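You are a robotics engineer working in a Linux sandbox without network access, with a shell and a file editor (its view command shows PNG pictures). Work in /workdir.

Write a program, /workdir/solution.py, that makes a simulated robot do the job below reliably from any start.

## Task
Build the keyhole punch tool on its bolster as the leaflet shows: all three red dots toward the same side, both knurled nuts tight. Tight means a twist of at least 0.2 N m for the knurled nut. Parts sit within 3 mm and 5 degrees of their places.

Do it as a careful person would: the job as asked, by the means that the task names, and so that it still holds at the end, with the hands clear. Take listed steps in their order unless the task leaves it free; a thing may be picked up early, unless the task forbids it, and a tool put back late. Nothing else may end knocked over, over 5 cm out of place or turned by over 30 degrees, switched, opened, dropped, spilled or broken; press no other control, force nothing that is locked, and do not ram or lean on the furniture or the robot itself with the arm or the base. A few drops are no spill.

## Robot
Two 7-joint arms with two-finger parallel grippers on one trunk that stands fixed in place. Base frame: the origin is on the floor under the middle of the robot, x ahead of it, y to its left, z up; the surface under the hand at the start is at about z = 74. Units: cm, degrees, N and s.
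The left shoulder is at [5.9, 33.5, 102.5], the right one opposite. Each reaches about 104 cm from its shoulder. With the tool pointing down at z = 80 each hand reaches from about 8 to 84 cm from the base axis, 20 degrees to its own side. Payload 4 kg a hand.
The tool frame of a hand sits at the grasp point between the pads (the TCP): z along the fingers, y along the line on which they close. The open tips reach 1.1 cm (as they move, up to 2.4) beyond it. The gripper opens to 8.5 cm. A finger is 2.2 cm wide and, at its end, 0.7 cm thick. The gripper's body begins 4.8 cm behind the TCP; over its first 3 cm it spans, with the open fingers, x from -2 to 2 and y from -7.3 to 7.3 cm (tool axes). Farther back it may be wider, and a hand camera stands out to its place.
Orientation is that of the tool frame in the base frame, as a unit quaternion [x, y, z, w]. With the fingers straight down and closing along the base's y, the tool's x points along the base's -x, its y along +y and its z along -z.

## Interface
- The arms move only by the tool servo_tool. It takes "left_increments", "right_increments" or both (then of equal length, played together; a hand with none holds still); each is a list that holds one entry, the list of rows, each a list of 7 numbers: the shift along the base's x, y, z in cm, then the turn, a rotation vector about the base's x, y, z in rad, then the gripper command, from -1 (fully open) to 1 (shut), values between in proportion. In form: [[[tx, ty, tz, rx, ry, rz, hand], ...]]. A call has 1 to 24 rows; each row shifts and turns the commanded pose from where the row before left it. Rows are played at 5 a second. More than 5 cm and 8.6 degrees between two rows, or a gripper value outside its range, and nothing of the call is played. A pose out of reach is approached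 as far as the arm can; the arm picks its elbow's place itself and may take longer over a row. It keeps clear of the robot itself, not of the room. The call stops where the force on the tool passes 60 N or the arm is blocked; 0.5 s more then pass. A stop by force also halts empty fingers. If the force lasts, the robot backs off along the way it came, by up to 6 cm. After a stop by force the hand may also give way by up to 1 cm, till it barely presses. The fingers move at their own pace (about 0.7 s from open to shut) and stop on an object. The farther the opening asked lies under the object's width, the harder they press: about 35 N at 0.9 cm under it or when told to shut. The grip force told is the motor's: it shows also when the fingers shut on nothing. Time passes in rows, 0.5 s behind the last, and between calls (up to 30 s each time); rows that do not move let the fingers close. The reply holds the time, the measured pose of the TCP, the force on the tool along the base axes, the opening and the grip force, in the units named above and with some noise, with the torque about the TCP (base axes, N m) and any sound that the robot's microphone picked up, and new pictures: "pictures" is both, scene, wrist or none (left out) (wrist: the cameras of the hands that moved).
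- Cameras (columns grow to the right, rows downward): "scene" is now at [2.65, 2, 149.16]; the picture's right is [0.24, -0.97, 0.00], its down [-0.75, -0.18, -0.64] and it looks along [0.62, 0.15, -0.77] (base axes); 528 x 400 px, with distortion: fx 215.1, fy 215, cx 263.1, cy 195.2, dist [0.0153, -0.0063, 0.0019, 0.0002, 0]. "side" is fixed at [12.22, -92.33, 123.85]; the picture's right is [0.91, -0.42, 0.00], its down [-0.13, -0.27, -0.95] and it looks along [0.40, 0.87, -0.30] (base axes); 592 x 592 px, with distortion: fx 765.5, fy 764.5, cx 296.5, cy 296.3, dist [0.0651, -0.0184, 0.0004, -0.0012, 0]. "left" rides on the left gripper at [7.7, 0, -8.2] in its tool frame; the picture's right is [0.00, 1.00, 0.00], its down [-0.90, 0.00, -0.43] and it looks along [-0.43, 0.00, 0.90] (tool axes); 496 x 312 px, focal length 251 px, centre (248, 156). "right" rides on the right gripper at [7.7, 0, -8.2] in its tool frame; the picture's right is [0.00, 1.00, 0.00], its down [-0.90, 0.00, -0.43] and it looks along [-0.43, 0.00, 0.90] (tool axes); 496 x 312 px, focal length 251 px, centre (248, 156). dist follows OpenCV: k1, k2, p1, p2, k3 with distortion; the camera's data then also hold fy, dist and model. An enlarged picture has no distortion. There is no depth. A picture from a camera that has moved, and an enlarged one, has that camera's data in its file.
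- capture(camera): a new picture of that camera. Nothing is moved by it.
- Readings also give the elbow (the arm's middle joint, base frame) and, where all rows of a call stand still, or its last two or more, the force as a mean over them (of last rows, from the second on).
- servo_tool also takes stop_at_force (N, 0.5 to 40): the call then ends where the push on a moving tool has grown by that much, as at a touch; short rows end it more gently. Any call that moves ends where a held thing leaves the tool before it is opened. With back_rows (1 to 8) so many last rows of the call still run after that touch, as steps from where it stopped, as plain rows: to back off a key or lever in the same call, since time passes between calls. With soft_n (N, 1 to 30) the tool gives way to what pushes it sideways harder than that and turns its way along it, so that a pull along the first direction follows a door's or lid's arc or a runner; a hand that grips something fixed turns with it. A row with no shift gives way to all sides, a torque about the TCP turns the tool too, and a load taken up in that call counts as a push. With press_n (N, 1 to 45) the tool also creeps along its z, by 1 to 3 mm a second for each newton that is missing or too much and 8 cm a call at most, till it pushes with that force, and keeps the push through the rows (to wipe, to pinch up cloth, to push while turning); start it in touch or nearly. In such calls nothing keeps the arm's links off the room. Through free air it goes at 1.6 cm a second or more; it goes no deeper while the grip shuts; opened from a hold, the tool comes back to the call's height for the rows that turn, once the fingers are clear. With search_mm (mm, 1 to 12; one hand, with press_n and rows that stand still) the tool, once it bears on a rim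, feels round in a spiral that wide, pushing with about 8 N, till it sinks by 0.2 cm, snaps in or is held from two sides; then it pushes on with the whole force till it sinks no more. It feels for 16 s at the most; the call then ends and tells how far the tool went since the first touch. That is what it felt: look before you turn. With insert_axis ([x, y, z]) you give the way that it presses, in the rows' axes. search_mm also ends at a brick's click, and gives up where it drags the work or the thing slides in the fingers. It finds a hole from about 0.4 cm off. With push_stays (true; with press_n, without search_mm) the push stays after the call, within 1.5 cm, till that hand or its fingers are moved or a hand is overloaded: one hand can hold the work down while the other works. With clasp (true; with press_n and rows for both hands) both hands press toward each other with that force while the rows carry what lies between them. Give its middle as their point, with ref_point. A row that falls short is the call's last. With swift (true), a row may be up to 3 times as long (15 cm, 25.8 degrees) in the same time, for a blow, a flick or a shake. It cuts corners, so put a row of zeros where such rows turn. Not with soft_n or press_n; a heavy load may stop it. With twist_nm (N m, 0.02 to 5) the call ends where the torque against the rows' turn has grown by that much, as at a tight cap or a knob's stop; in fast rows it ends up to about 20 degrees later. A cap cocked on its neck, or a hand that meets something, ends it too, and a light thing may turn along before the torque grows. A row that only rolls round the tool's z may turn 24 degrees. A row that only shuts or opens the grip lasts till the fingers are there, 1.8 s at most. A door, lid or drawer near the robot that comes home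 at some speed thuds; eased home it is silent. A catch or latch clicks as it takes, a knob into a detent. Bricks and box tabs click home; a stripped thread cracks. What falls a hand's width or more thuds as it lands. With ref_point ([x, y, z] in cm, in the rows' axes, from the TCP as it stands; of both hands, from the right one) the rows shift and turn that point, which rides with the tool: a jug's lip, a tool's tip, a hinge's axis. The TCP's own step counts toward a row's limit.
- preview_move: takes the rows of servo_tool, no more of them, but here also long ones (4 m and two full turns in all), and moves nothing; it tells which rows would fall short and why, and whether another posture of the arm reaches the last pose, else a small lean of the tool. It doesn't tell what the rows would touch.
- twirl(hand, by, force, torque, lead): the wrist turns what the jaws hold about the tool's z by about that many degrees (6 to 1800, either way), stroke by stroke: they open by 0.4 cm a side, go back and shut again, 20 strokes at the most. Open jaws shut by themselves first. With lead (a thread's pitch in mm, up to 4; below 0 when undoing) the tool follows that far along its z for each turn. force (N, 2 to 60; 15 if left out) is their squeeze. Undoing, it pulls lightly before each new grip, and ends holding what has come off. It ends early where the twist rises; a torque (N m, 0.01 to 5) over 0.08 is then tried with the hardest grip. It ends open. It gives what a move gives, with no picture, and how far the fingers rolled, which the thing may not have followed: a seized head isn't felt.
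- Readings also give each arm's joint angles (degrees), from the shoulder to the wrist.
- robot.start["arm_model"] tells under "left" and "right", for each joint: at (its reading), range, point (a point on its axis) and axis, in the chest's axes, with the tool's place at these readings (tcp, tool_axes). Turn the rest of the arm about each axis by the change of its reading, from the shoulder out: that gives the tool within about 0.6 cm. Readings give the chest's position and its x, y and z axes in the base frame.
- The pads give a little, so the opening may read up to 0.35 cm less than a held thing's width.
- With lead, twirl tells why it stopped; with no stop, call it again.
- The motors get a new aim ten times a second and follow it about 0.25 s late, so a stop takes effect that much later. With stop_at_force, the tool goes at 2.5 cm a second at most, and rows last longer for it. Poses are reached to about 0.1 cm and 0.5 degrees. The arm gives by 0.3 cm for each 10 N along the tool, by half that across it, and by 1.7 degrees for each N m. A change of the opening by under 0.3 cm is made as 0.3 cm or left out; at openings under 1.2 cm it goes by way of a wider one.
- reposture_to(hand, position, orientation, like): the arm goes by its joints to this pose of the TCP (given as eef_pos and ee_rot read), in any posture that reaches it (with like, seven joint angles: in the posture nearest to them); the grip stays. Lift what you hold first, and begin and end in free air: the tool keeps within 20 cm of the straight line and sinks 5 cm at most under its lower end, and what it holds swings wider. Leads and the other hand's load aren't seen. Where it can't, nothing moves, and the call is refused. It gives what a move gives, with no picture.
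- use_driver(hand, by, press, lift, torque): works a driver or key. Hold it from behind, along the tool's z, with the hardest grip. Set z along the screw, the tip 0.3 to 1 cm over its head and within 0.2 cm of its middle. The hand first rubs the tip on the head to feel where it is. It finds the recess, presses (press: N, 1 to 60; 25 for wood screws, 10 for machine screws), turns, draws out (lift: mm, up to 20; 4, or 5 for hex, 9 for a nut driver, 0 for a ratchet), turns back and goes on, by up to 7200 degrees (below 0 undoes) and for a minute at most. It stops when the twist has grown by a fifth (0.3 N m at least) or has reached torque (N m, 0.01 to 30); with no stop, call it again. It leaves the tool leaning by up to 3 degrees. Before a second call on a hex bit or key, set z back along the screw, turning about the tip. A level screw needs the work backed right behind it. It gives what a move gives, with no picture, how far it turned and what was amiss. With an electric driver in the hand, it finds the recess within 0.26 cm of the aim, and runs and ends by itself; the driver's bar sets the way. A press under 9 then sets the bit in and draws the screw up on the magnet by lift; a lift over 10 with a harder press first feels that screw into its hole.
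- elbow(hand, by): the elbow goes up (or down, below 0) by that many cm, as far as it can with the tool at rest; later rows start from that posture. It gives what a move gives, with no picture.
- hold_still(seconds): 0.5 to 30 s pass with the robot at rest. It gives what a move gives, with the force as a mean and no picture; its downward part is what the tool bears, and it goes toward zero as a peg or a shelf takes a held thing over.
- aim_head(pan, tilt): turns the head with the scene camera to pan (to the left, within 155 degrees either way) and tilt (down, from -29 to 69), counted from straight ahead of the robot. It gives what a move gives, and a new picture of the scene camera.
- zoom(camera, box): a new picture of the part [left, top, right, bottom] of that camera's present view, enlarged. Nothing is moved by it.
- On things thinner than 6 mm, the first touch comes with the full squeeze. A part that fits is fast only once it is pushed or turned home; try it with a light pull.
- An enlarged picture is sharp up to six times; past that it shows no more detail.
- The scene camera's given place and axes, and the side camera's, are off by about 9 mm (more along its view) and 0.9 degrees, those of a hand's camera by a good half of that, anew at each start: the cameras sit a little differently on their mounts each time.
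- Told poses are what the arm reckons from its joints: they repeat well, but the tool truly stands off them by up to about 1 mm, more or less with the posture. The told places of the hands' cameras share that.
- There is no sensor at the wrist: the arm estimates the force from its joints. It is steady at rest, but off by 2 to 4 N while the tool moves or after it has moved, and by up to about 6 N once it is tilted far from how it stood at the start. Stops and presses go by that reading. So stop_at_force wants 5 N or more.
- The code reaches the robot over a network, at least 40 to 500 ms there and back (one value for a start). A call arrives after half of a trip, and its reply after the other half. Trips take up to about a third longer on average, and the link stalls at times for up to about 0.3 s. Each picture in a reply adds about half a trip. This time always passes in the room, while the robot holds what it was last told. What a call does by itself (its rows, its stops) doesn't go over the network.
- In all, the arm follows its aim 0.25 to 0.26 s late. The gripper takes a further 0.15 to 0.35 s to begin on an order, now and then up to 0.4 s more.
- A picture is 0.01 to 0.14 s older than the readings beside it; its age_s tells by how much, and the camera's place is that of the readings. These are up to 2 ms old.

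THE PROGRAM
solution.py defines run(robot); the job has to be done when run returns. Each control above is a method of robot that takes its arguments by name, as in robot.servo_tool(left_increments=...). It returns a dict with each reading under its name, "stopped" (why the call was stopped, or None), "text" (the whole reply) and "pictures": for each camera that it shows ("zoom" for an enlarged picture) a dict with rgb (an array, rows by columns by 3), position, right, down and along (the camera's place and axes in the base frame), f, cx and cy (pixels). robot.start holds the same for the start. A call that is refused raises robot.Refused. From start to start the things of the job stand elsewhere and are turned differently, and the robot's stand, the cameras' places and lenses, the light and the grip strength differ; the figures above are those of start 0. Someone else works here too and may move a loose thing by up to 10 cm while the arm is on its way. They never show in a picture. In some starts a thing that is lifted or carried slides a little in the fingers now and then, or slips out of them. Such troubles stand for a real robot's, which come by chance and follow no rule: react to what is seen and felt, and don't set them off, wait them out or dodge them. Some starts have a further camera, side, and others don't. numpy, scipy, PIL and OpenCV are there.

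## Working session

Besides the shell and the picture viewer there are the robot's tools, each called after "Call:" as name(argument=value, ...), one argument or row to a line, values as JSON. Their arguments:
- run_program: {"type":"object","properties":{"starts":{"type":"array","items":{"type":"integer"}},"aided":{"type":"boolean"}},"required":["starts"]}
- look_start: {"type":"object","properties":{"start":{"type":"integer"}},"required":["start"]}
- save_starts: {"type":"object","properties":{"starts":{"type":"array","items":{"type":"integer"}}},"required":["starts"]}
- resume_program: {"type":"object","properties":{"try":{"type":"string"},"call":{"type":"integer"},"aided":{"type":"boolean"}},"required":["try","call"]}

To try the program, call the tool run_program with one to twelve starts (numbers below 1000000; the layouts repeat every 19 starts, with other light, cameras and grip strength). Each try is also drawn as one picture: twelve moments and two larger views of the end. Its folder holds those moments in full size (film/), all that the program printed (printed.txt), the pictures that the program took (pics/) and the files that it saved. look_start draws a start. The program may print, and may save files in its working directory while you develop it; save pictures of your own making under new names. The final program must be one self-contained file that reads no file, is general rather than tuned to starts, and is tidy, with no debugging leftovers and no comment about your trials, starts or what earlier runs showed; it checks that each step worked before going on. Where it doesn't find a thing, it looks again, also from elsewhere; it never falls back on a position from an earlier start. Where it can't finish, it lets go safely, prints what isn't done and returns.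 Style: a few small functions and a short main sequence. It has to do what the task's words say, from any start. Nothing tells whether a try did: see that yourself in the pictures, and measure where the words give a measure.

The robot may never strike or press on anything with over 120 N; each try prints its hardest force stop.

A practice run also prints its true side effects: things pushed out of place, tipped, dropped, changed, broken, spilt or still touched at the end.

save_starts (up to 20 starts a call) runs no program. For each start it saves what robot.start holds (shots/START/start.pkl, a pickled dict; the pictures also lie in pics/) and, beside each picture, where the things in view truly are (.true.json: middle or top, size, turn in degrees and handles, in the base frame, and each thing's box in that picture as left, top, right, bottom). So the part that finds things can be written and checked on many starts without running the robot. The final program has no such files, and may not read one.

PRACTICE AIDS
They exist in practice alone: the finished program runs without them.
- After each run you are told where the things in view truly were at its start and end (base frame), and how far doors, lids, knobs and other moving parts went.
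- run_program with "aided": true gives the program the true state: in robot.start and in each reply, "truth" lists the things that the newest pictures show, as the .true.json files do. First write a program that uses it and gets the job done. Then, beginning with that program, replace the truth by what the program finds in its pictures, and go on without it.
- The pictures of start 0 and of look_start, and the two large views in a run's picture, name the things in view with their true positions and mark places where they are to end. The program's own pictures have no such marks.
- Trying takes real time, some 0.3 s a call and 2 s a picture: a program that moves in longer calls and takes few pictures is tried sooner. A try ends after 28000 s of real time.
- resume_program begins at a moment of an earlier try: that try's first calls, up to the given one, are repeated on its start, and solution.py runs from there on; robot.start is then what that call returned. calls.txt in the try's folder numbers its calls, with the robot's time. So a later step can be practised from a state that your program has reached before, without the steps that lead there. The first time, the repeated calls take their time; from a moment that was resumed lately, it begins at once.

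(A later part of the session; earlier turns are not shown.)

```bash
cd /workdir && cat src/d_*.py src/e_*.py
```

```text
# ---------------------------------------------------------------- arms

DOWN = turn(Y, 180)
CAMERA_MOUNT = shift(7.68, 0, -8.12) @ turn(Y, -25.47) @ turn(Z, 90)
FULL_OPENING = 8.54
UPPER_ARM, FOREARM, WRIST_BACK = 42.1, 31.4, 31.0
ARM_REACH = 72.0
ELBOW_UP = [-5, 10, 0, 85, 0, 85, 0]


class Stuck(Exception):
    """The job cannot be finished."""


class Trouble(Stuck):
    """A step did not work out, and may be tried again."""


def tip_reach(opening):
    """How far the finger tips stand out beyond the TCP."""
    return np.interp(opening, [0, 1.3, 2.6, 4.3, 5.6, 7, 8.5], [2.36, 2.39, 2.34, 2.18, 1.96, 1.62, 1.08])


@lru_cache(maxsize=None)
def gripper(opening, whole=True):
    """The model of a whole hand with its camera, or of its fingers alone, in the tool frame."""
    tip = tip_reach(opening)
    sections = (2.2, 0, 0.75, tip - 3.8, tip), (1.6, 0.75, 1.4, tip - 3.8, tip - 0.55), (3.9, -0.4, 3.8, -4.8, tip - 3.8)
    fingers = [Box(wide, outer - inner, back, front, 0, side * (opening + inner + outer) / 2)
               for side in BOTH for wide, inner, outer, back, front in sections]
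    body = [Box(4, 14.6, -7.8, -4.8), Rod(9, -31, -7.8), Box(16.6, 4, -12.5, -7.4, 2.5)]
    return Kind("hand", fingers + body * whole, [], 0, 360)


def zoom_box(picture_size, pixels):
    """The box, of the picture's shape and within it, that holds the pixels."""
    low, high = np.clip([pixels.min(0), pixels.max(0)], 0, picture_size)
    half = picture_size / 2 * np.clip(((high - low) / picture_size).max(), 1 / 6, 0.98)
    middle = np.clip((low + high) / 2, half + 1, picture_size - half - 1)
    return np.r_[middle - half, middle + half].tolist()


def told_camera(picture):
    axes = np.transpose([picture["right"], picture["down"], picture["along"]])
    return frame(Rotation.from_matrix(axes).as_matrix(), picture["position"])


def wrist_of(pose):
    return pose[:3, 3] - WRIST_BACK * pose[:3, 2]


def backed(tool, distance):
    """The tool's pose drawn back upward, square to the line on which the fingers close."""
    return shift(*distance * unit(Z - tool[2, 1] * tool[:3, 1])) @ tool


def lean_and_yaw(pose):
    """Splits a tool pose into its lean from the plumb line, as a rotation vector, and its turn about it."""
    axis = np.cross(-Z, pose[:3, 2])
    lean = unit(axis) * np.degrees(np.arctan2(length(axis), -pose[2, 2]))
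    return lean, bearing(-(turn(lean, -1) @ pose)[:3, 0])


def eased(rows):
    """Shares of a way of so many rows at full speed, with a soft start and end."""
    count = int(np.ceil(rows)) + 2
    speed = np.minimum(1, np.minimum(np.arange(count) + 1, np.arange(count)[::-1] + 0.5) / 2.5)
    if speed.sum() < rows:
        return eased(rows + 1)
    return np.cumsum(speed) / speed.sum()


def line(start, goal, pace=2.5):
    """Poses on the straight way to a near goal, up to pace cm apart."""
    way, spin = (goal - start)[:3, 3], rotation_between(start, goal)
    return [frame((turn(spin, share) @ start)[:3, :3], start[:3, 3] + share * way)
            for share in eased(max(length(way) / pace, length(spin) / 8))]


class Arm:
    def __init__(self, robot, side):
        self.robot, self.side = robot, side
        model = robot.start["arm_model"][side]
        self.shoulder = np.add(robot.start["chest position"], model["point"][1])
        self.roll_sense = np.sign(np.dot(model["axis"][-1], model["tool_axes"][2]))
        self.lens = View(robot.start["pictures"][side], np.eye(4), np.eye(4))
        self.camera_error = np.eye(4)
        self.read(robot.start)
        self.aim, self.opening = self.pose, FULL_OPENING
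        self.load = None  # what the fingers hold, as a thing in the tool frame

    def read(self, reply):
        axes = Rotation.from_quat(reply[self.side + "_ee_rot"]).as_matrix()
        self.pose = frame(axes, reply[self.side + "_eef_pos"])
        self.force = np.array(reply[self.side + "_contact_force"])
        self.torque = np.array(reply[self.side + "_ft_torque"])
        self.width = reply[self.side + "_grip_width"]
        self.joints = reply[self.side + "_joint angles"]

    def roll(self, pose):
        """The wrist's turn for this pose; it cannot pass through 0 or 360."""
        return (lean_and_yaw(pose)[1] - bearing(wrist_of(pose) - self.shoulder)) % 360

    def bend(self, pose):
        """The angle between the forearm and the tool for this pose, with the elbow up."""
        out = wrist_of(pose) - self.shoulder
        drop = np.arccos((FOREARM ** 2 + out @ out - UPPER_ARM ** 2) / (2 * FOREARM * length(out)))
        forearm = apply(turn(unit(np.array([-out[1], out[0], 0])), np.degrees(drop)), unit(out))
        return np.degrees(np.arccos(min(1, forearm @ pose[:3, 2])))

    def play(self, poses, **options):
        """Leads the tool through the poses; tells whether it was stopped on the way."""
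        grip = float(np.clip(1 - 2 * self.opening / FULL_OPENING, -1, 1))
        for first in range(0, len(poses), 24):
            way = [self.aim] + poses[first:first + 24]
            rows = [[*(b - a)[:3, 3].tolist(), *np.radians(rotation_between(a, b)).tolist(), grip]
                    for a, b in zip(way, way[1:])]
            reply = self.robot.servo_tool(**{self.side + "_increments": [rows]}, **options)
            self.read(reply)
            self.aim = way[-1]
            stopped = reply["stopped"] or "out of reach" in reply["text"]
            if stopped or "press_n" in options:
                self.aim = self.pose
            if self.load and (self.width < self.opening + 0.25 or "left the tool" in str(stopped)):
                name, self.load = self.load.kind.name, None
                raise Trouble(f"the {name} slipped out of the fingers")
            if stopped:
                return True
        return False

    def move(self, goal, pace=2.5, **options):
        return self.play(line(self.aim, goal, pace) + [goal] * 2, **options)

    def grip(self, opening):
        self.opening = opening
        self.play([self.aim] * 3)

    def look(self, points, margin=0.5):
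        """An enlarged picture of the points from this hand's camera."""
        around = np.vstack([points + margin * way for way in (X, -X, Y, -Y)])
        pixels = self.lens.project(around, self.pose @ CAMERA_MOUNT @ self.camera_error)
        picture = self.robot.zoom(camera=self.side, box=zoom_box(self.lens.size, pixels))["pictures"]["zoom"]
        self.aim = self.pose = frame((told_camera(picture) @ inverse(CAMERA_MOUNT))[:3, :3], self.pose[:3, 3])
        hand = Thing(gripper(round(self.width + 0.1, 1), False), self.pose)
        return View(picture, self.pose @ CAMERA_MOUNT, self.camera_error, [hand], 1 + (picture["f"] > 800))

    def sweep(self, start, goal):
        """Poses from start to goal: the wrist goes straight and rolls the way round that its joint allows."""
        a, b = (np.r_[wrist_of(p)[:2], p[2, 3], lean_and_yaw(p)[0], self.roll(p)] for p in (start, goal))
        swing = wrapped(bearing(b[:3] - self.shoulder) - bearing(a[:3] - self.shoulder))
        angle = abs(b[6] - a[6] + swing) + 0.5 * abs(swing) + length(b[3:6] - a[3:6])
        poses = []
        for share in eased(max(length((goal - start)[:3, 3]) / 4, angle / 8)):
            now = a + share * (b - a)
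            pose = turn(now[3:6], 1) @ turn(Z, now[6] + bearing(now[:3] - self.shoulder)) @ DOWN
            poses.append(shift(*(now[:2] + WRIST_BACK * pose[:2, 2]), now[2]) @ pose)
        return poses

    def rest_pose(self, roll):
        out = np.sign(self.shoulder[1]) * 5
        return shift(*self.shoulder[:2], BENCH + 37) @ turn(Z, out) @ shift(38) @ turn(Z, roll) @ DOWN

    def unwind(self):
        """Goes to rest beside the bench's work area, elbow up and wrist in the middle of its range."""
        rest = self.rest_pose(180)
        with suppress(self.robot.Refused):
            self.read(self.robot.reposture_to(hand=self.side, position=rest[:3, 3].tolist(), like=ELBOW_UP,
                                              orientation=Rotation.from_matrix(rest[:3, :3]).as_quat().tolist()))
            self.aim = rest


# ---------------------------------------------------------------- planning

TILTS = (0, 7.5, 15, 22.5, 30, 36, 45, 54)
HANDY = np.array([50, 0])  # where both hands work with ease


@dataclass
class Goal:
    """Where a part is to be set, how far it slides in to get there, and the thing that takes it."""
    pose: np.ndarray
    depth: float = 0.0
    base: Thing = None
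    seat: Seat = None


@dataclass
class Plan:
    """How a part is moved: the tool's pose on the part, and the part's poses before and after."""
    cost: float
    arm: Arm
    width: float
    opening: float
    grasp: np.ndarray
    start: np.ndarray
    goal: Goal


def gaps(kind, pose, things):
    """How far a body stays from the bench and from each thing near it."""
    hull = apply(pose, kind.hull)
    found = [hull[:, 2].min() - BENCH]
    for thing in things:
        if length(hull - thing.place).min() < np.hypot(thing.kind.radius, thing.kind.height) + 3:
            found.append(min(gap_to(hull, thing.kind.solids, thing.pose).min(),
                             gap_to(apply(thing.pose, thing.kind.hull), kind.solids, pose).min()))
    return np.array(found)


def strain(arm, pose, rise):
    """How awkward this tool pose, and the way up from it, is for the arm; infinite if out of reach."""
    if -pose[2, 2] < np.cos(np.radians(56)):
        return np.inf
    stretch = [length(wrist_of(above(pose, height)) - arm.shoulder) for height in (0, rise)]
    lean, roll = length(lean_and_yaw(pose)[0]), abs(arm.roll(pose) - 180)
    off_bench = wrist_of(pose)[0] < 24 or not min(-55, pose[1, 3] - 2) < wrist_of(pose)[1] < max(45, pose[1, 3] + 2)
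    if max(stretch) > ARM_REACH or min(stretch) < 27 or roll > 155 or off_bench or arm.bend(above(pose, rise)) > 104:
        return np.inf
    return lean / 10 + (roll / 150) ** 2 + max(0, max(stretch) - 68) / 5


def crowding(pose, opening, things):
    """How close the hand comes to other things in this pose; infinite if it would touch one."""
    room = gaps(gripper(opening), pose, things)
    return 4 * (np.maximum(0, 0.8 - room) ** 2).sum() if room.min() > 0.04 else np.inf


def alike(kind, pose):
    """The poses in which the part looks and serves the same."""
    return [pose @ turn(Z, angle) for angle in range(0, 360, kind.period or 15)]


def grasp_pose(tips, tilt, width):
    """The tool's pose on the part. Tilted about their closing line, the fingers take it with their lower corners."""
    side = np.sign(tilt)
    corner = tips @ DOWN @ shift(-side * max(0, 1.1 - abs(tilt) / 30))
    return corner @ turn(Y, tilt) @ shift(1.1 * side, 0, -tip_reach(width))


def easiest(arm, kind, grasp, opening, goals, things):
    """The cost of the goal that, in one of its turns, is easiest with this grasp, and that goal."""
    options = [replace(goal, pose=pose) for goal in goals for pose in alike(kind, goal.pose)]
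    best = np.inf, None
    for cost, goal in sorted(((strain(arm, g.pose @ grasp, max(8, g.depth + 5)), g) for g in options), key=FIRST):
        if cost >= best[0]:
            break
        best = min(best, (cost + crowding(goal.pose @ grasp, opening, things), goal), key=FIRST)
    return best


def plan_move(arms, kind, start, goals, things, tilts=TILTS):
    """The easiest way for one hand to bring a part from start to one of the goals, or None."""
    flips = (0,) if kind.period == ROUND and abs(start[2, 2]) > 0.9 else (0, 180)
    usual = holds(kind, start)
    for (ways, finger_room), tilt in itertools.product(((usual, 1.0), (spare_holds(kind, usual), 0.5)), tilts):
        plans = []
        for arm, way, flip, lean in itertools.product(arms, ways, flips, {-tilt, tilt}):
            grasp = grasp_pose(way.tips @ turn(Z, flip), lean, way.width)
            opening = min(way.width + finger_room, FULL_OPENING)
            taking, begin = easiest(arm, kind, grasp, opening, [Goal(start)], things)
            leaving, end = easiest(arm, kind, grasp, opening, goals if begin else [], things)
            if end:
                plans.append(Plan(taking + leaving + 3 * (way.width + 1 - opening), arm, way.width, opening, grasp, begin.pose, end))
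        if plans:
            return min(plans, key=lambda plan: plan.cost)
    return None


def plan_pick(arms, kind, pose, things, tilts=TILTS):
    return plan_move(arms, kind, pose, [Goal(pose)], things, tilts)


def ways_out(arms, part, things, tried):
    """Shifts along the bench that bring the part into the open; first those after which it can be gripped.

    Spots that were tried before come last. What would roll away goes sideways by a short stroke only.
    """
    def repeats(way):
        return sum(length(apply(part.pose, part.kind.middle) + way - spot) < 0.8 * length(way) for spot in tried)

    def cramped(way):
        rooms = np.concatenate([gaps(part.kind, shift(*(share * way + 0.3 * Z)) @ part.pose, things)
                                for share in np.linspace(0.15, 1, 6)])
        return (np.maximum(0, 3 - rooms) ** 2 + 50 * (rooms < 0)).sum() + 2 * length((part.place + way)[:2] - HANDY)

    rolls = part.kind.period == ROUND and abs(part.pose[2, 2]) < 0.7
    along = bearing(part.pose[:3, 2 if rolls else np.argmax(np.ptp(part.kind.hull, axis=0))])
    ways = []
    for stroke, spacing in ((4, 180), (8, 180), (1.5, 18)) if rolls else ((4, 18), (8, 18)):
        around = [stroke * turn(Z, along + aside)[:3, 0] for aside in range(0, 360, spacing)]
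        ways += sorted(around, key=lambda way: (repeats(way), cramped(way)))[:4]
    return sorted(ways, key=lambda way: (
        repeats(way), not plan_pick(arms, part.kind, shift(*way) @ part.pose, things), cramped(way)))


def plan_drag(arms, part, way, things):
    """The cost, the arm and the tool's pose for drawing the part that way under the shut finger tips."""
    plumb = apply(part.pose, holds(part.kind, part.pose)[0].tips[:3, 3]) + np.outer(np.arange(6, 0, -0.05), Z)
    top = plumb[np.argmin(np.maximum(0, gap_to(plumb, part.kind.solids, part.pose)))]
    options = []
    for arm, tilt, yaw, ahead in itertools.product(arms, range(-30, 31, 10), range(0, 360, 30), (0, 0.5)):
        tool = grasp_pose(shift(*(top + ahead * unit(way))) @ turn(Z, yaw), tilt, 0)
        cost = sum(strain(arm, pose, 6) + crowding(pose, 0, things) for pose in (tool, shift(*way) @ tool))
        options.append((cost + ahead, arm, tool))
    return min(options, key=FIRST)


def route(arm, goal, things):
    """Tool poses up to goal, high enough for the hand and its load to pass over everything."""
    bodies = [Thing(gripper(round(max(arm.opening, arm.width), 1)), np.eye(4))] + [arm.load] * bool(arm.load)
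    for height in np.arange(BENCH + 10, BENCH + 36, 1.5):
        up, over = (above(pose, max(0, height - pose[2, 3])) for pose in (arm.aim, goal))
        way = arm.sweep(up, over)
        rooms = (gaps(body.kind, pose @ body.pose, things) for pose in way for body in bodies)
        if all(room[0] > 6.5 and room.min() > 1.8 for room in rooms):
            break
    return line(arm.aim, up) + way + line(over, goal) + [goal] * 2


def travel(arm, goal, things):
    """Brings the tool to goal; if its joints hold it up, the arm starts afresh from its resting posture."""
    if arm.play(route(arm, goal, things)):
        log('HELD UP')  # DEV
        arm.move(above(arm.aim, max(0, BENCH + 30 - arm.aim[2, 3])))
        arm.unwind()
        if arm.play(route(arm, goal, things)):
            raise Trouble("the arm was held up on its way")
    if abs(arm.joints[2]) > 35:
        arm.read(arm.robot.elbow(hand=arm.side, by=20))
        arm.play([arm.aim] * 2)
```

```bash
cd /workdir && cat src/f_*.py src/g_*.py
```

```text
# ---------------------------------------------------------------- finding things

BENCH_GRID = np.stack(np.meshgrid(np.arange(28, 98, 0.3), np.arange(-54, 54, 0.3), BENCH + 1.5), -1)[:, :, 0]


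class Cell:
    """The robot and what is known about the things on the bench."""

    def __init__(self, robot):
        self.robot = robot
        self.arms = [Arm(robot, "left"), Arm(robot, "right")]
        self.head_error = np.eye(4)
        self.bolster = self.tray = None
        self.first_look = None  # the bench's colours before anything was moved
        self.last_had = None    # the spot on the bench over which a part was last lost
        self.finds = []         # where searches have ended
        self.drags = []         # where parts were to be dragged from and to
        self.things = []
        self.tight = False

    def besides(self, part):
        return [thing for thing in self.things if thing is not part]

    def near(self, spot, radius):
        return [thing for thing in self.things if length((thing.place - spot)[:2]) < radius + 2 * thing.kind.size]

    def loose(self):
        return [thing for thing in self.things if thing.kind in HOLDS and not thing.seat]

    def missing(self, kind):
        return sum(seat.kind is kind for seat in STEPS) - sum(thing.kind is kind for thing in self.things)

    def forget(self, part, pose):
        """Gives up the part's place; it was last had at this pose."""
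        self.things.remove(part)
        self.last_had = np.r_[pose[:2, 3], BENCH + 1.5]

    def free_seats(self):
        return [seat for seat in STEPS if not any(thing.seat is seat for thing in self.things)]

    def goal(self, seat):
        base = next((thing for thing in self.things if thing.kind is PUNCH_PLATE and thing.seat), self.bolster)
        return Goal(self.bolster.pose @ shift(seat.x, 0, seat.z), seat.depth, base, seat)


def make_way(cell, arm=None):
    """Sends all arms but this one to rest."""
    for other in cell.arms:
        if other is not arm and length((other.aim - other.rest_pose(180))[:3, 3]) > 3:
            travel(other, other.rest_pose(180), cell.things)


def overview(cell):
    """The head camera's whole view, and enlarged views that together cover the bench."""
    make_way(cell)
    picture = cell.robot.aim_head(pan=0, tilt=50)["pictures"]["scene"]
    whole, tiles = View(picture, told_camera(picture), cell.head_error), []
    for x, y in itertools.product((42, 80), (-40, 0, 40)):
        box = zoom_box(whole.size, whole.project([(x, y + side * 25, BENCH + 1) for side in BOTH]))
        picture = cell.robot.zoom(camera="scene", box=box)["pictures"]["zoom"]
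        tiles.append(View(picture, told_camera(picture), cell.head_error))
    return whole, tiles


def yellowness(tiles):
    """How yellow the bench looks at each point of its grid."""
    pixels = [view.project(BENCH_GRID) for view in tiles]
    margins = np.array([view.margin(p) for view, p in zip(tiles, pixels)])
    colours = [sample(cv2.GaussianBlur(view.lab, (0, 0), 1.5), p)[..., 2] for view, p in zip(tiles, pixels)]
    return np.where(margins.max(0) > 0, np.choose(margins.argmax(0), colours), np.nan)


def find_fixture(views, kind, rest, radius):
    pose, share = best_of(judge(views, kind, pose, [], (8, 5, 3), (1, 1, 1, 1, 1, 5))
                          for pose in rough_matches(views, kind, rest, radius))
    if share < 0.25:
        raise Trouble(f"the {kind.name} is not to be seen")
    eye = views[0].eye
    place = eye + (pose[:3, 3] - eye) * (BENCH - eye[2]) / (pose[2, 3] - eye[2])
    return Thing(kind, shift(*place) @ turn(Z, bearing(pose[:3, 0])))


def find_leaflet(view, bolster):
    """The sloping board behind the bolster."""
    guesses = (shift(*bolster.place) @ shift(x, y) @ turn(Z, -90) @ turn(X, LEAFLET_SLOPE)
               for x in range(14, 36, 4) for y in range(-16, 17, 4))
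    face = Kind("page", [], [replace(LEAFLET.solids[0], z0=LEAFLET.face)], LEAFLET.face, 360)
    face.radius = LEAFLET.radius
    return Thing(LEAFLET, best_of(refine([view], face, pose, [4, 4, 0.3, 0.5, 0.5, 4], (8, 5, 3)) for pose in guesses)[0])


def calibrate_head(cell, views):
    """Corrects the head camera's pose by the bolster, which the hands have measured."""
    true = cell.bolster.pose
    seen = refine(views, BOLSTER, scan(views, BOLSTER, true, 6, 4, 0.2)[0], [1, 1, 1.5, 1, 1, 5], (8, 5, 3))[0]
    view, points, spread = views[0], BOLSTER.hull[::15], np.array([0.6, 0.6, 1, 0.6, 0.6, 0.6])
    step = least_squares(lambda s: np.r_[s / spread, np.ravel(
        view.project(apply(true, points), view.told @ nudge(s)) - view.project(apply(seen, points)))], np.zeros(6)).x
    cell.head_error = nudge(step)


def calibrate_hand(cell, arm):
    """Finds how the hand's camera sits on its mount, and the bolster's exact pose, from views all round."""
    bolster = cell.bolster
    out = (bolster.place - arm.shoulder) * (1, 1, 0)
    spot = shift(*bolster.place) @ turn(Z, bearing(out)) @ shift(-max(0, length(out) - 67))
    views, seen = [], []
    for aside, height, roll in ((7, 22, 180), (0, 16, 60), (0, 16, 180), (0, 16, 300), (-7, 22, 180)):
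        travel(arm, spot @ shift(0, aside, height) @ turn(Z, roll) @ DOWN, cell.things)
        view = arm.look(apply(bolster.pose, BOLSTER.hull), 2.5)
        pose = scan([view], BOLSTER, bolster.pose, 5, 6, 0.12)[0]
        pose, share = refine([view], BOLSTER, pose, [1, 1, 1, 1, 1, 3], (10, 6, 3), pivot=above(pose, BOLSTER.face))
        if share > 0.45:
            views.append(view)
            seen.append(apply(inverse(view.pose) @ pose, BOLSTER.hull[::15]))
    if len(views) < 3:
        raise Trouble("the hand's camera does not show the bolster")
    spread = np.array([0.5, 0.5, 0.5, 0.6, 0.6, 0.6, 3, 3, 0.01, 0.02, 0.02, 3])
    step = least_squares(lambda s: np.r_[0.2 * s / spread, np.ravel(
        [apply(v.told @ nudge(s[:6]), points) - apply(bolster.pose @ nudge(s[6:]), BOLSTER.hull[::15])
         for v, points in zip(views, seen)])], np.zeros(12)).x
    step += fit(lambda s: [(v, v.told @ nudge((step + s)[:6]), BOLSTER, bolster.pose @ nudge((step + s)[6:]))
                           for v in views], spread, (5, 3))[0]
    arm.camera_error, bolster.pose = nudge(step[:6]), bolster.pose @ nudge(step[6:])
    for view in views:
        view.pose = view.told @ arm.camera_error
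    bolster.pose = max(bolster.pose, bolster.pose @ turn(Z, 180),
                       key=lambda pose: sum(dot_agrees([view], BOLSTER, pose) == 1 for view in views))
    log('calib', arm.side, len(views), step, bolster.place, bearing(bolster.pose[:3, 0]))  # DEV


def sockets(cell, kind, things):
    """The holes of the tray in which the part can stand, as far as the things leave them free."""
    holes = [way for x, y in TRAY_HOLES.get(kind, []) for way in both_ways(kind, cell.tray.pose @ shift(x, y, 0.3))]
    others = [thing for thing in things if thing is not cell.tray]
    return [Goal(hole, TRAY.face - 0.3, cell.tray) for hole in holes if all(gaps(kind, hole, others)[1:] > 0.5)]


def overlaps(kind, pose, things):
    """Whether the part would reach well into one of the things, with its edges or with its core."""
    core = np.outer((0.4, 1, 1.6), kind.middle)
    depths = -gap_to(core, kind.solids, np.eye(4))
    return gaps(kind, pose, things).min() < -0.45 or any(
        any(gap_to(apply(pose, core), thing.kind.solids, thing.pose) < depths - 0.45) for thing in things)


def plausible(cell, views, kind, pose):
    """Whether a part could stand there: clear of the other things, and on the bench, the tray or the bolster."""
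    if not colour_fits(views, kind, pose, cell.things) or overlaps(kind, pose, cell.things):
        return False
    if pose[2, 3] > BENCH + 1:
        return any(gap_to(pose[:3, 3] - Z, base.kind.solids, base.pose) < 0 for base in (cell.tray, cell.bolster))
    return amid_wood(views, kind, pose, cell.things)


def matches(cell, views, kind):
    """Where a part of this kind is seen, best match first."""
    rests = [(shift(58, 0, BENCH), 54, 1), (above(cell.tray.pose, TRAY.face), 12, 1 if kind.height < 3.5 else 0.8),
             (above(cell.bolster.pose, BOLSTER.face), 12, 0.7)]
    found, window = [], 3.6 if kind.height > 4 * kind.radius else 18
    for rest, radius, likelihood in rests:
        for pose in rough_matches(views, kind, rest, radius, window):
            if plausible(cell, views, kind, pose):
                pose, share = judge(views, kind, pose, cell.things)
                found.append((pose, share * likelihood))
    holes = sockets(cell, kind, cell.things) + [cell.goal(s) for s in STEPS if s.kind is PILLAR and kind is ROUND_PUNCH]
    for hole in holes:
        pose, share = judge(views, kind, hole.pose, cell.things, spread=(0.2, 0.2, 0.05, 0.5, 0.5, 1))
        found.append((pose, share * (1.5 if kind is PILLAR else 1)))
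    return sorted(found, key=lambda match: -match[1])


def take_stock(cell, views):
    """Finds the parts that the head camera shows."""
    for kind in (PILLAR, SPRING, KEY_DIE, NUT, ROUND_DIE, PUNCH_PLATE, STRIPPER, SHANK_PLATE, GUIDE, KEY_PUNCH, ROUND_PUNCH):
        for pose, share in matches(cell, views, kind):
            top = apply(pose, (kind.face - 0.3) * Z)
            if cell.missing(kind) and share > 0.42 and all(gap_to(top, t.kind.solids, t.pose) > 0.4 for t in cell.things):
                cell.things.append(Thing(kind, pose))
                log('found', kind.name, pose[:3, 3], round(bearing(pose[:3, 0])), round(share, 2))  # DEV


def survey(cell):
    """Finds the fixed things, calibrates the cameras on the bolster and finds the parts."""
    for arm in cell.arms:
        arm.unwind()
    whole, tiles = overview(cell)
    cell.bolster = find_fixture(tiles, BOLSTER, shift(58, 0, BENCH), 35)
    cell.things = [cell.bolster, find_leaflet(whole, cell.bolster)]
    for arm in cell.arms:
        make_way(cell, arm)
        calibrate_hand(cell, arm)
    calibrate_head(cell, tiles)
    whole, tiles = overview(cell)
    cell.tray = find_fixture(tiles, TRAY, shift(58, 0, BENCH), 50)
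    cell.things = [cell.bolster, cell.tray, find_leaflet(whole, cell.bolster)]
    take_stock(cell, tiles)
    cell.first_look, cell.last_had = yellowness(tiles), cell.bolster.place + 1.5 * Z


# ---------------------------------------------------------------- searching for a part that has gone


def strays(cell, kind):
    """The spots at which the head camera sees something of the part's colour that was not there at first."""
    tiles = overview(cell)[1]
    sign = 1 if kind.colour == "brass" else -1
    now, first = sign * yellowness(tiles), sign * cell.first_look
    change = np.nan_to_num(now - np.maximum(first, np.nanmedian(first)))
    for thing in cell.besides(cell.tray):
        change.flat[hidden(BENCH_GRID.reshape(-1, 3), tiles[0].eye, thing.kind.solids, thing.pose, 0.4)] = 0
    change = ndimage.gaussian_filter(np.maximum(change, 0), 1.5)
    peaks = (change == ndimage.maximum_filter(change, 41)) & (change > 2.5)
    log('strays', BENCH_GRID[peaks][:, :2].round().tolist(), change[peaks])  # DEV
    return BENCH_GRID[peaks][np.argsort(-change[peaks])[:4]]


def likely_spots(cell, kind):
    """Where to look: where the part was last had, then where the bench has changed, then all over it."""
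    yield cell.last_had
    yield from strays(cell, kind)
    yield from sorted(BENCH_GRID[20::45, 25::45].reshape(-1, 3), key=lambda spot: length(spot - cell.last_had))


def look_round(cell, spot, radius, rolls):
    """Views of the spot from several sides, by the hand that is nearer to it."""
    arm = min(cell.arms, key=lambda arm: length(spot - arm.shoulder))
    make_way(cell, arm)
    arm.opening = FULL_OPENING
    out, height, views = (spot - arm.shoulder)[:2], radius + 5, []
    lean = np.degrees(np.arcsin(np.clip((length(out) - 62) / (WRIST_BACK + height), 0, 0.7)))
    for roll in rolls:
        lowest = shift(*spot) @ turn(Z, bearing(out)) @ turn(Y, -lean) @ shift(z=height) @ turn(Z, roll) @ DOWN
        for pose in (above(lowest, rise) for rise in range(0, 12, 2)):
            if strain(arm, pose, 0) < np.inf and gaps(gripper(FULL_OPENING), pose, cell.things).min() > 2:
                travel(arm, pose, cell.things)
                views.append(arm.look(spot[None], radius + 1))
                break
    return views


def lying_guesses(cell, views, kind, spot, radius):
    """The likeliest poses near the spot in which the part rests, any side up, on the bench or on other things."""
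    floors = {BENCH} | {round(t.place[2] + t.kind.face, 1) for t in cell.things if t.kind.radius > 5 and upright(t.pose)
                        and t.kind.solids[0].side_gap(apply(inverse(t.pose), spot)) < radius + kind.size}
    near, alone, together = cell.near(spot, radius + kind.size + 4), [], []
    for view, way, floor in itertools.product(views, tipped(kind, (0, 45, *kind.tumbles)), floors):
        for pose in rough_matches([view], kind, resting(kind, way, [*spot[:2], floor]), radius, 4):
            if gaps(kind, pose, near).min() > -1.3:
                alone.append((judge([view], kind, pose, near, (6,), ASKEW)[1], pose, unit(view.eye - pose[:3, 3])))
                together.append((judge(views, kind, pose, near, (6,), ASKEW)[1] * odds(views, kind, pose, near), pose))
    return [pose for _, pose in sorted(together, key=FIRST)[-8:]] + [
        shift(*nearer * ray) @ pose for _, pose, ray in sorted(alone, key=FIRST)[-12:] for nearer in (-1.2, 0, 1.2)]


def lodged_guesses(kind, hollow):
    """The poses in which the part is wholly or partly in a seat or socket, or cocked in its mouth."""
    mouth = above(hollow.pose, hollow.depth - 0.6)
    poses = [above(hollow.pose, height) for height in np.arange(0, hollow.depth + 0.5, 0.6)]
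    poses += [turned_over(kind, mouth, turn(Z, side)[:3, 0], angle)
              for side in range(0, 360, 45) for angle in (30, 55) if kind.size < 2.3]
    return [way for pose in poses for way in both_ways(kind, pose)]


def odds(views, kind, pose, near, hollows=()):
    """How likely the part is to be in this pose, by the room and the support that it has there and by its colour."""
    offsets = [apply(inverse(hollow.pose) @ pose, kind.middle) - kind.middle for hollow in hollows]
    lodged = any(length(offset[:2]) < 0.7 and offset[2] > -0.25 - THREAD * (kind is NUT) for offset in offsets)
    if not lodged and overlaps(kind, pose, near):
        return 0.0
    floats = gaps(kind, pose, [thing for thing in near if thing.kind is not LEAFLET]).min() > 0.45
    if floats or not colour_fits(views, kind, pose, near):
        return 0.65
    return 1.2 if kind.colour == "grey" and kind.radius < 5 and amid_wood(views, kind, pose, ()) else 1.0


def right_way_up(views, kind, pose, others):
    """Of the pose and its twins, which are turned over but look much the same, the one that explains most edges."""
    def evidence(match):
        return (match[1] - FAIR) * sum(len(outline(kind, match[0], view.eye, 0.1)) for view in views)

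    twins = [pose] + [turned_over(kind, pose, axis, 180) for axis in (X, Y, Z)]
    return max((judge(views, kind, twin, others) for twin in twins), key=evidence)


def inspect(cell, kind, spot, radius, rolls):
    """How the part might lie within radius of the spot, best match first. Its neighbours are measured anew."""
    views = look_round(cell, spot, radius + kind.size, rolls)
    if len(views) < 2:
        return []
    near, found = cell.near(spot, radius + kind.size + 4), []
    for part in set(near) & set(cell.loose()):
        pose, share = judge(views, part.kind, part.pose, cell.besides(part), (12, 6, 3))
        part.pose = pose if share > 0.6 else part.pose
    for view in views:
        explain(view, near)
    hollows = sockets(cell, kind, cell.things) + [cell.goal(seat) for seat in cell.free_seats() if seat.kind is kind]
    hollows = [hollow for hollow in hollows if abs(hollow.pose[:3, 3] - spot)[:2].max() < radius + 1]
    guesses = lying_guesses(cell, views, kind, spot, radius) + sum((lodged_guesses(kind, h) for h in hollows), [])
    for guess, (spread, likelihood) in itertools.product(guesses, ((LEVEL, 1), (ASKEW, 0.93))):
        pose, share = judge(views, kind, guess, near, (12, 6, 3), spread)
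        found.append((pose, share * likelihood * odds(views, kind, pose, near, hollows)))
    found.sort(key=lambda match: -match[1])
    if found and 180 in kind.tumbles:
        found[0] = right_way_up(views, kind, found[0][0], near)[0], found[0][1]
    if found: log('inspect', spot, radius, len(views), *[f'{apply(p, kind.middle).round(1)}{p[2, :3].round(2)} {s:.2f}' for p, s in found[:1] + [m for m in found if m[0][2, 2] * found[0][0][2, 2] < -.5 or m[0][:3, 2] @ found[0][0][:3, 2] < .7 or length((m[0] - found[0][0])[:3, 3]) > 2][:1]])  # DEV
    for view in views: snap(f'insp{radius}', view, [(kind, found[0][0] if found else shift(*spot))], near, spot)  # DEV
    return found


def search(cell, kind):
    """Looks for a part with the hands' cameras, first widely, then closely at what resembles it.

    A poor match, or one that has led nowhere before, is only believed once the likelier spots showed nothing better.
    """
    tried, best = [], (None, 0)
    for count, spot in enumerate(likely_spots(cell, kind)):
        for guess, likeness in inspect(cell, kind, spot, 8, (110, 250)):
            middle = apply(guess, kind.middle)
            if likeness > max(FAIR, best[1] - 0.12) and all(length(middle - other) > 1.5 for other in tried):
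                tried.append(middle)
                doubt = 0.8 ** max(0, sum(length(middle - other) < 0.7 for other in cell.finds) - 1)
                closer = inspect(cell, kind, middle, 2, (300, 180, 60))
                best = best_of([best] + [(pose, share * doubt) for pose, share in closer])
        if best[1] > max(FAIR + 0.02, SURE - 0.05 * count):
            log('FOUND', kind.name, apply(best[0], kind.middle), best[0][:3, 2], round(best[1], 2), truth_of(kind))  # DEV
            cell.finds.append(apply(best[0], kind.middle))
            return Thing(kind, best[0])
    raise Stuck(f"a {kind.name} is not to be found")
```

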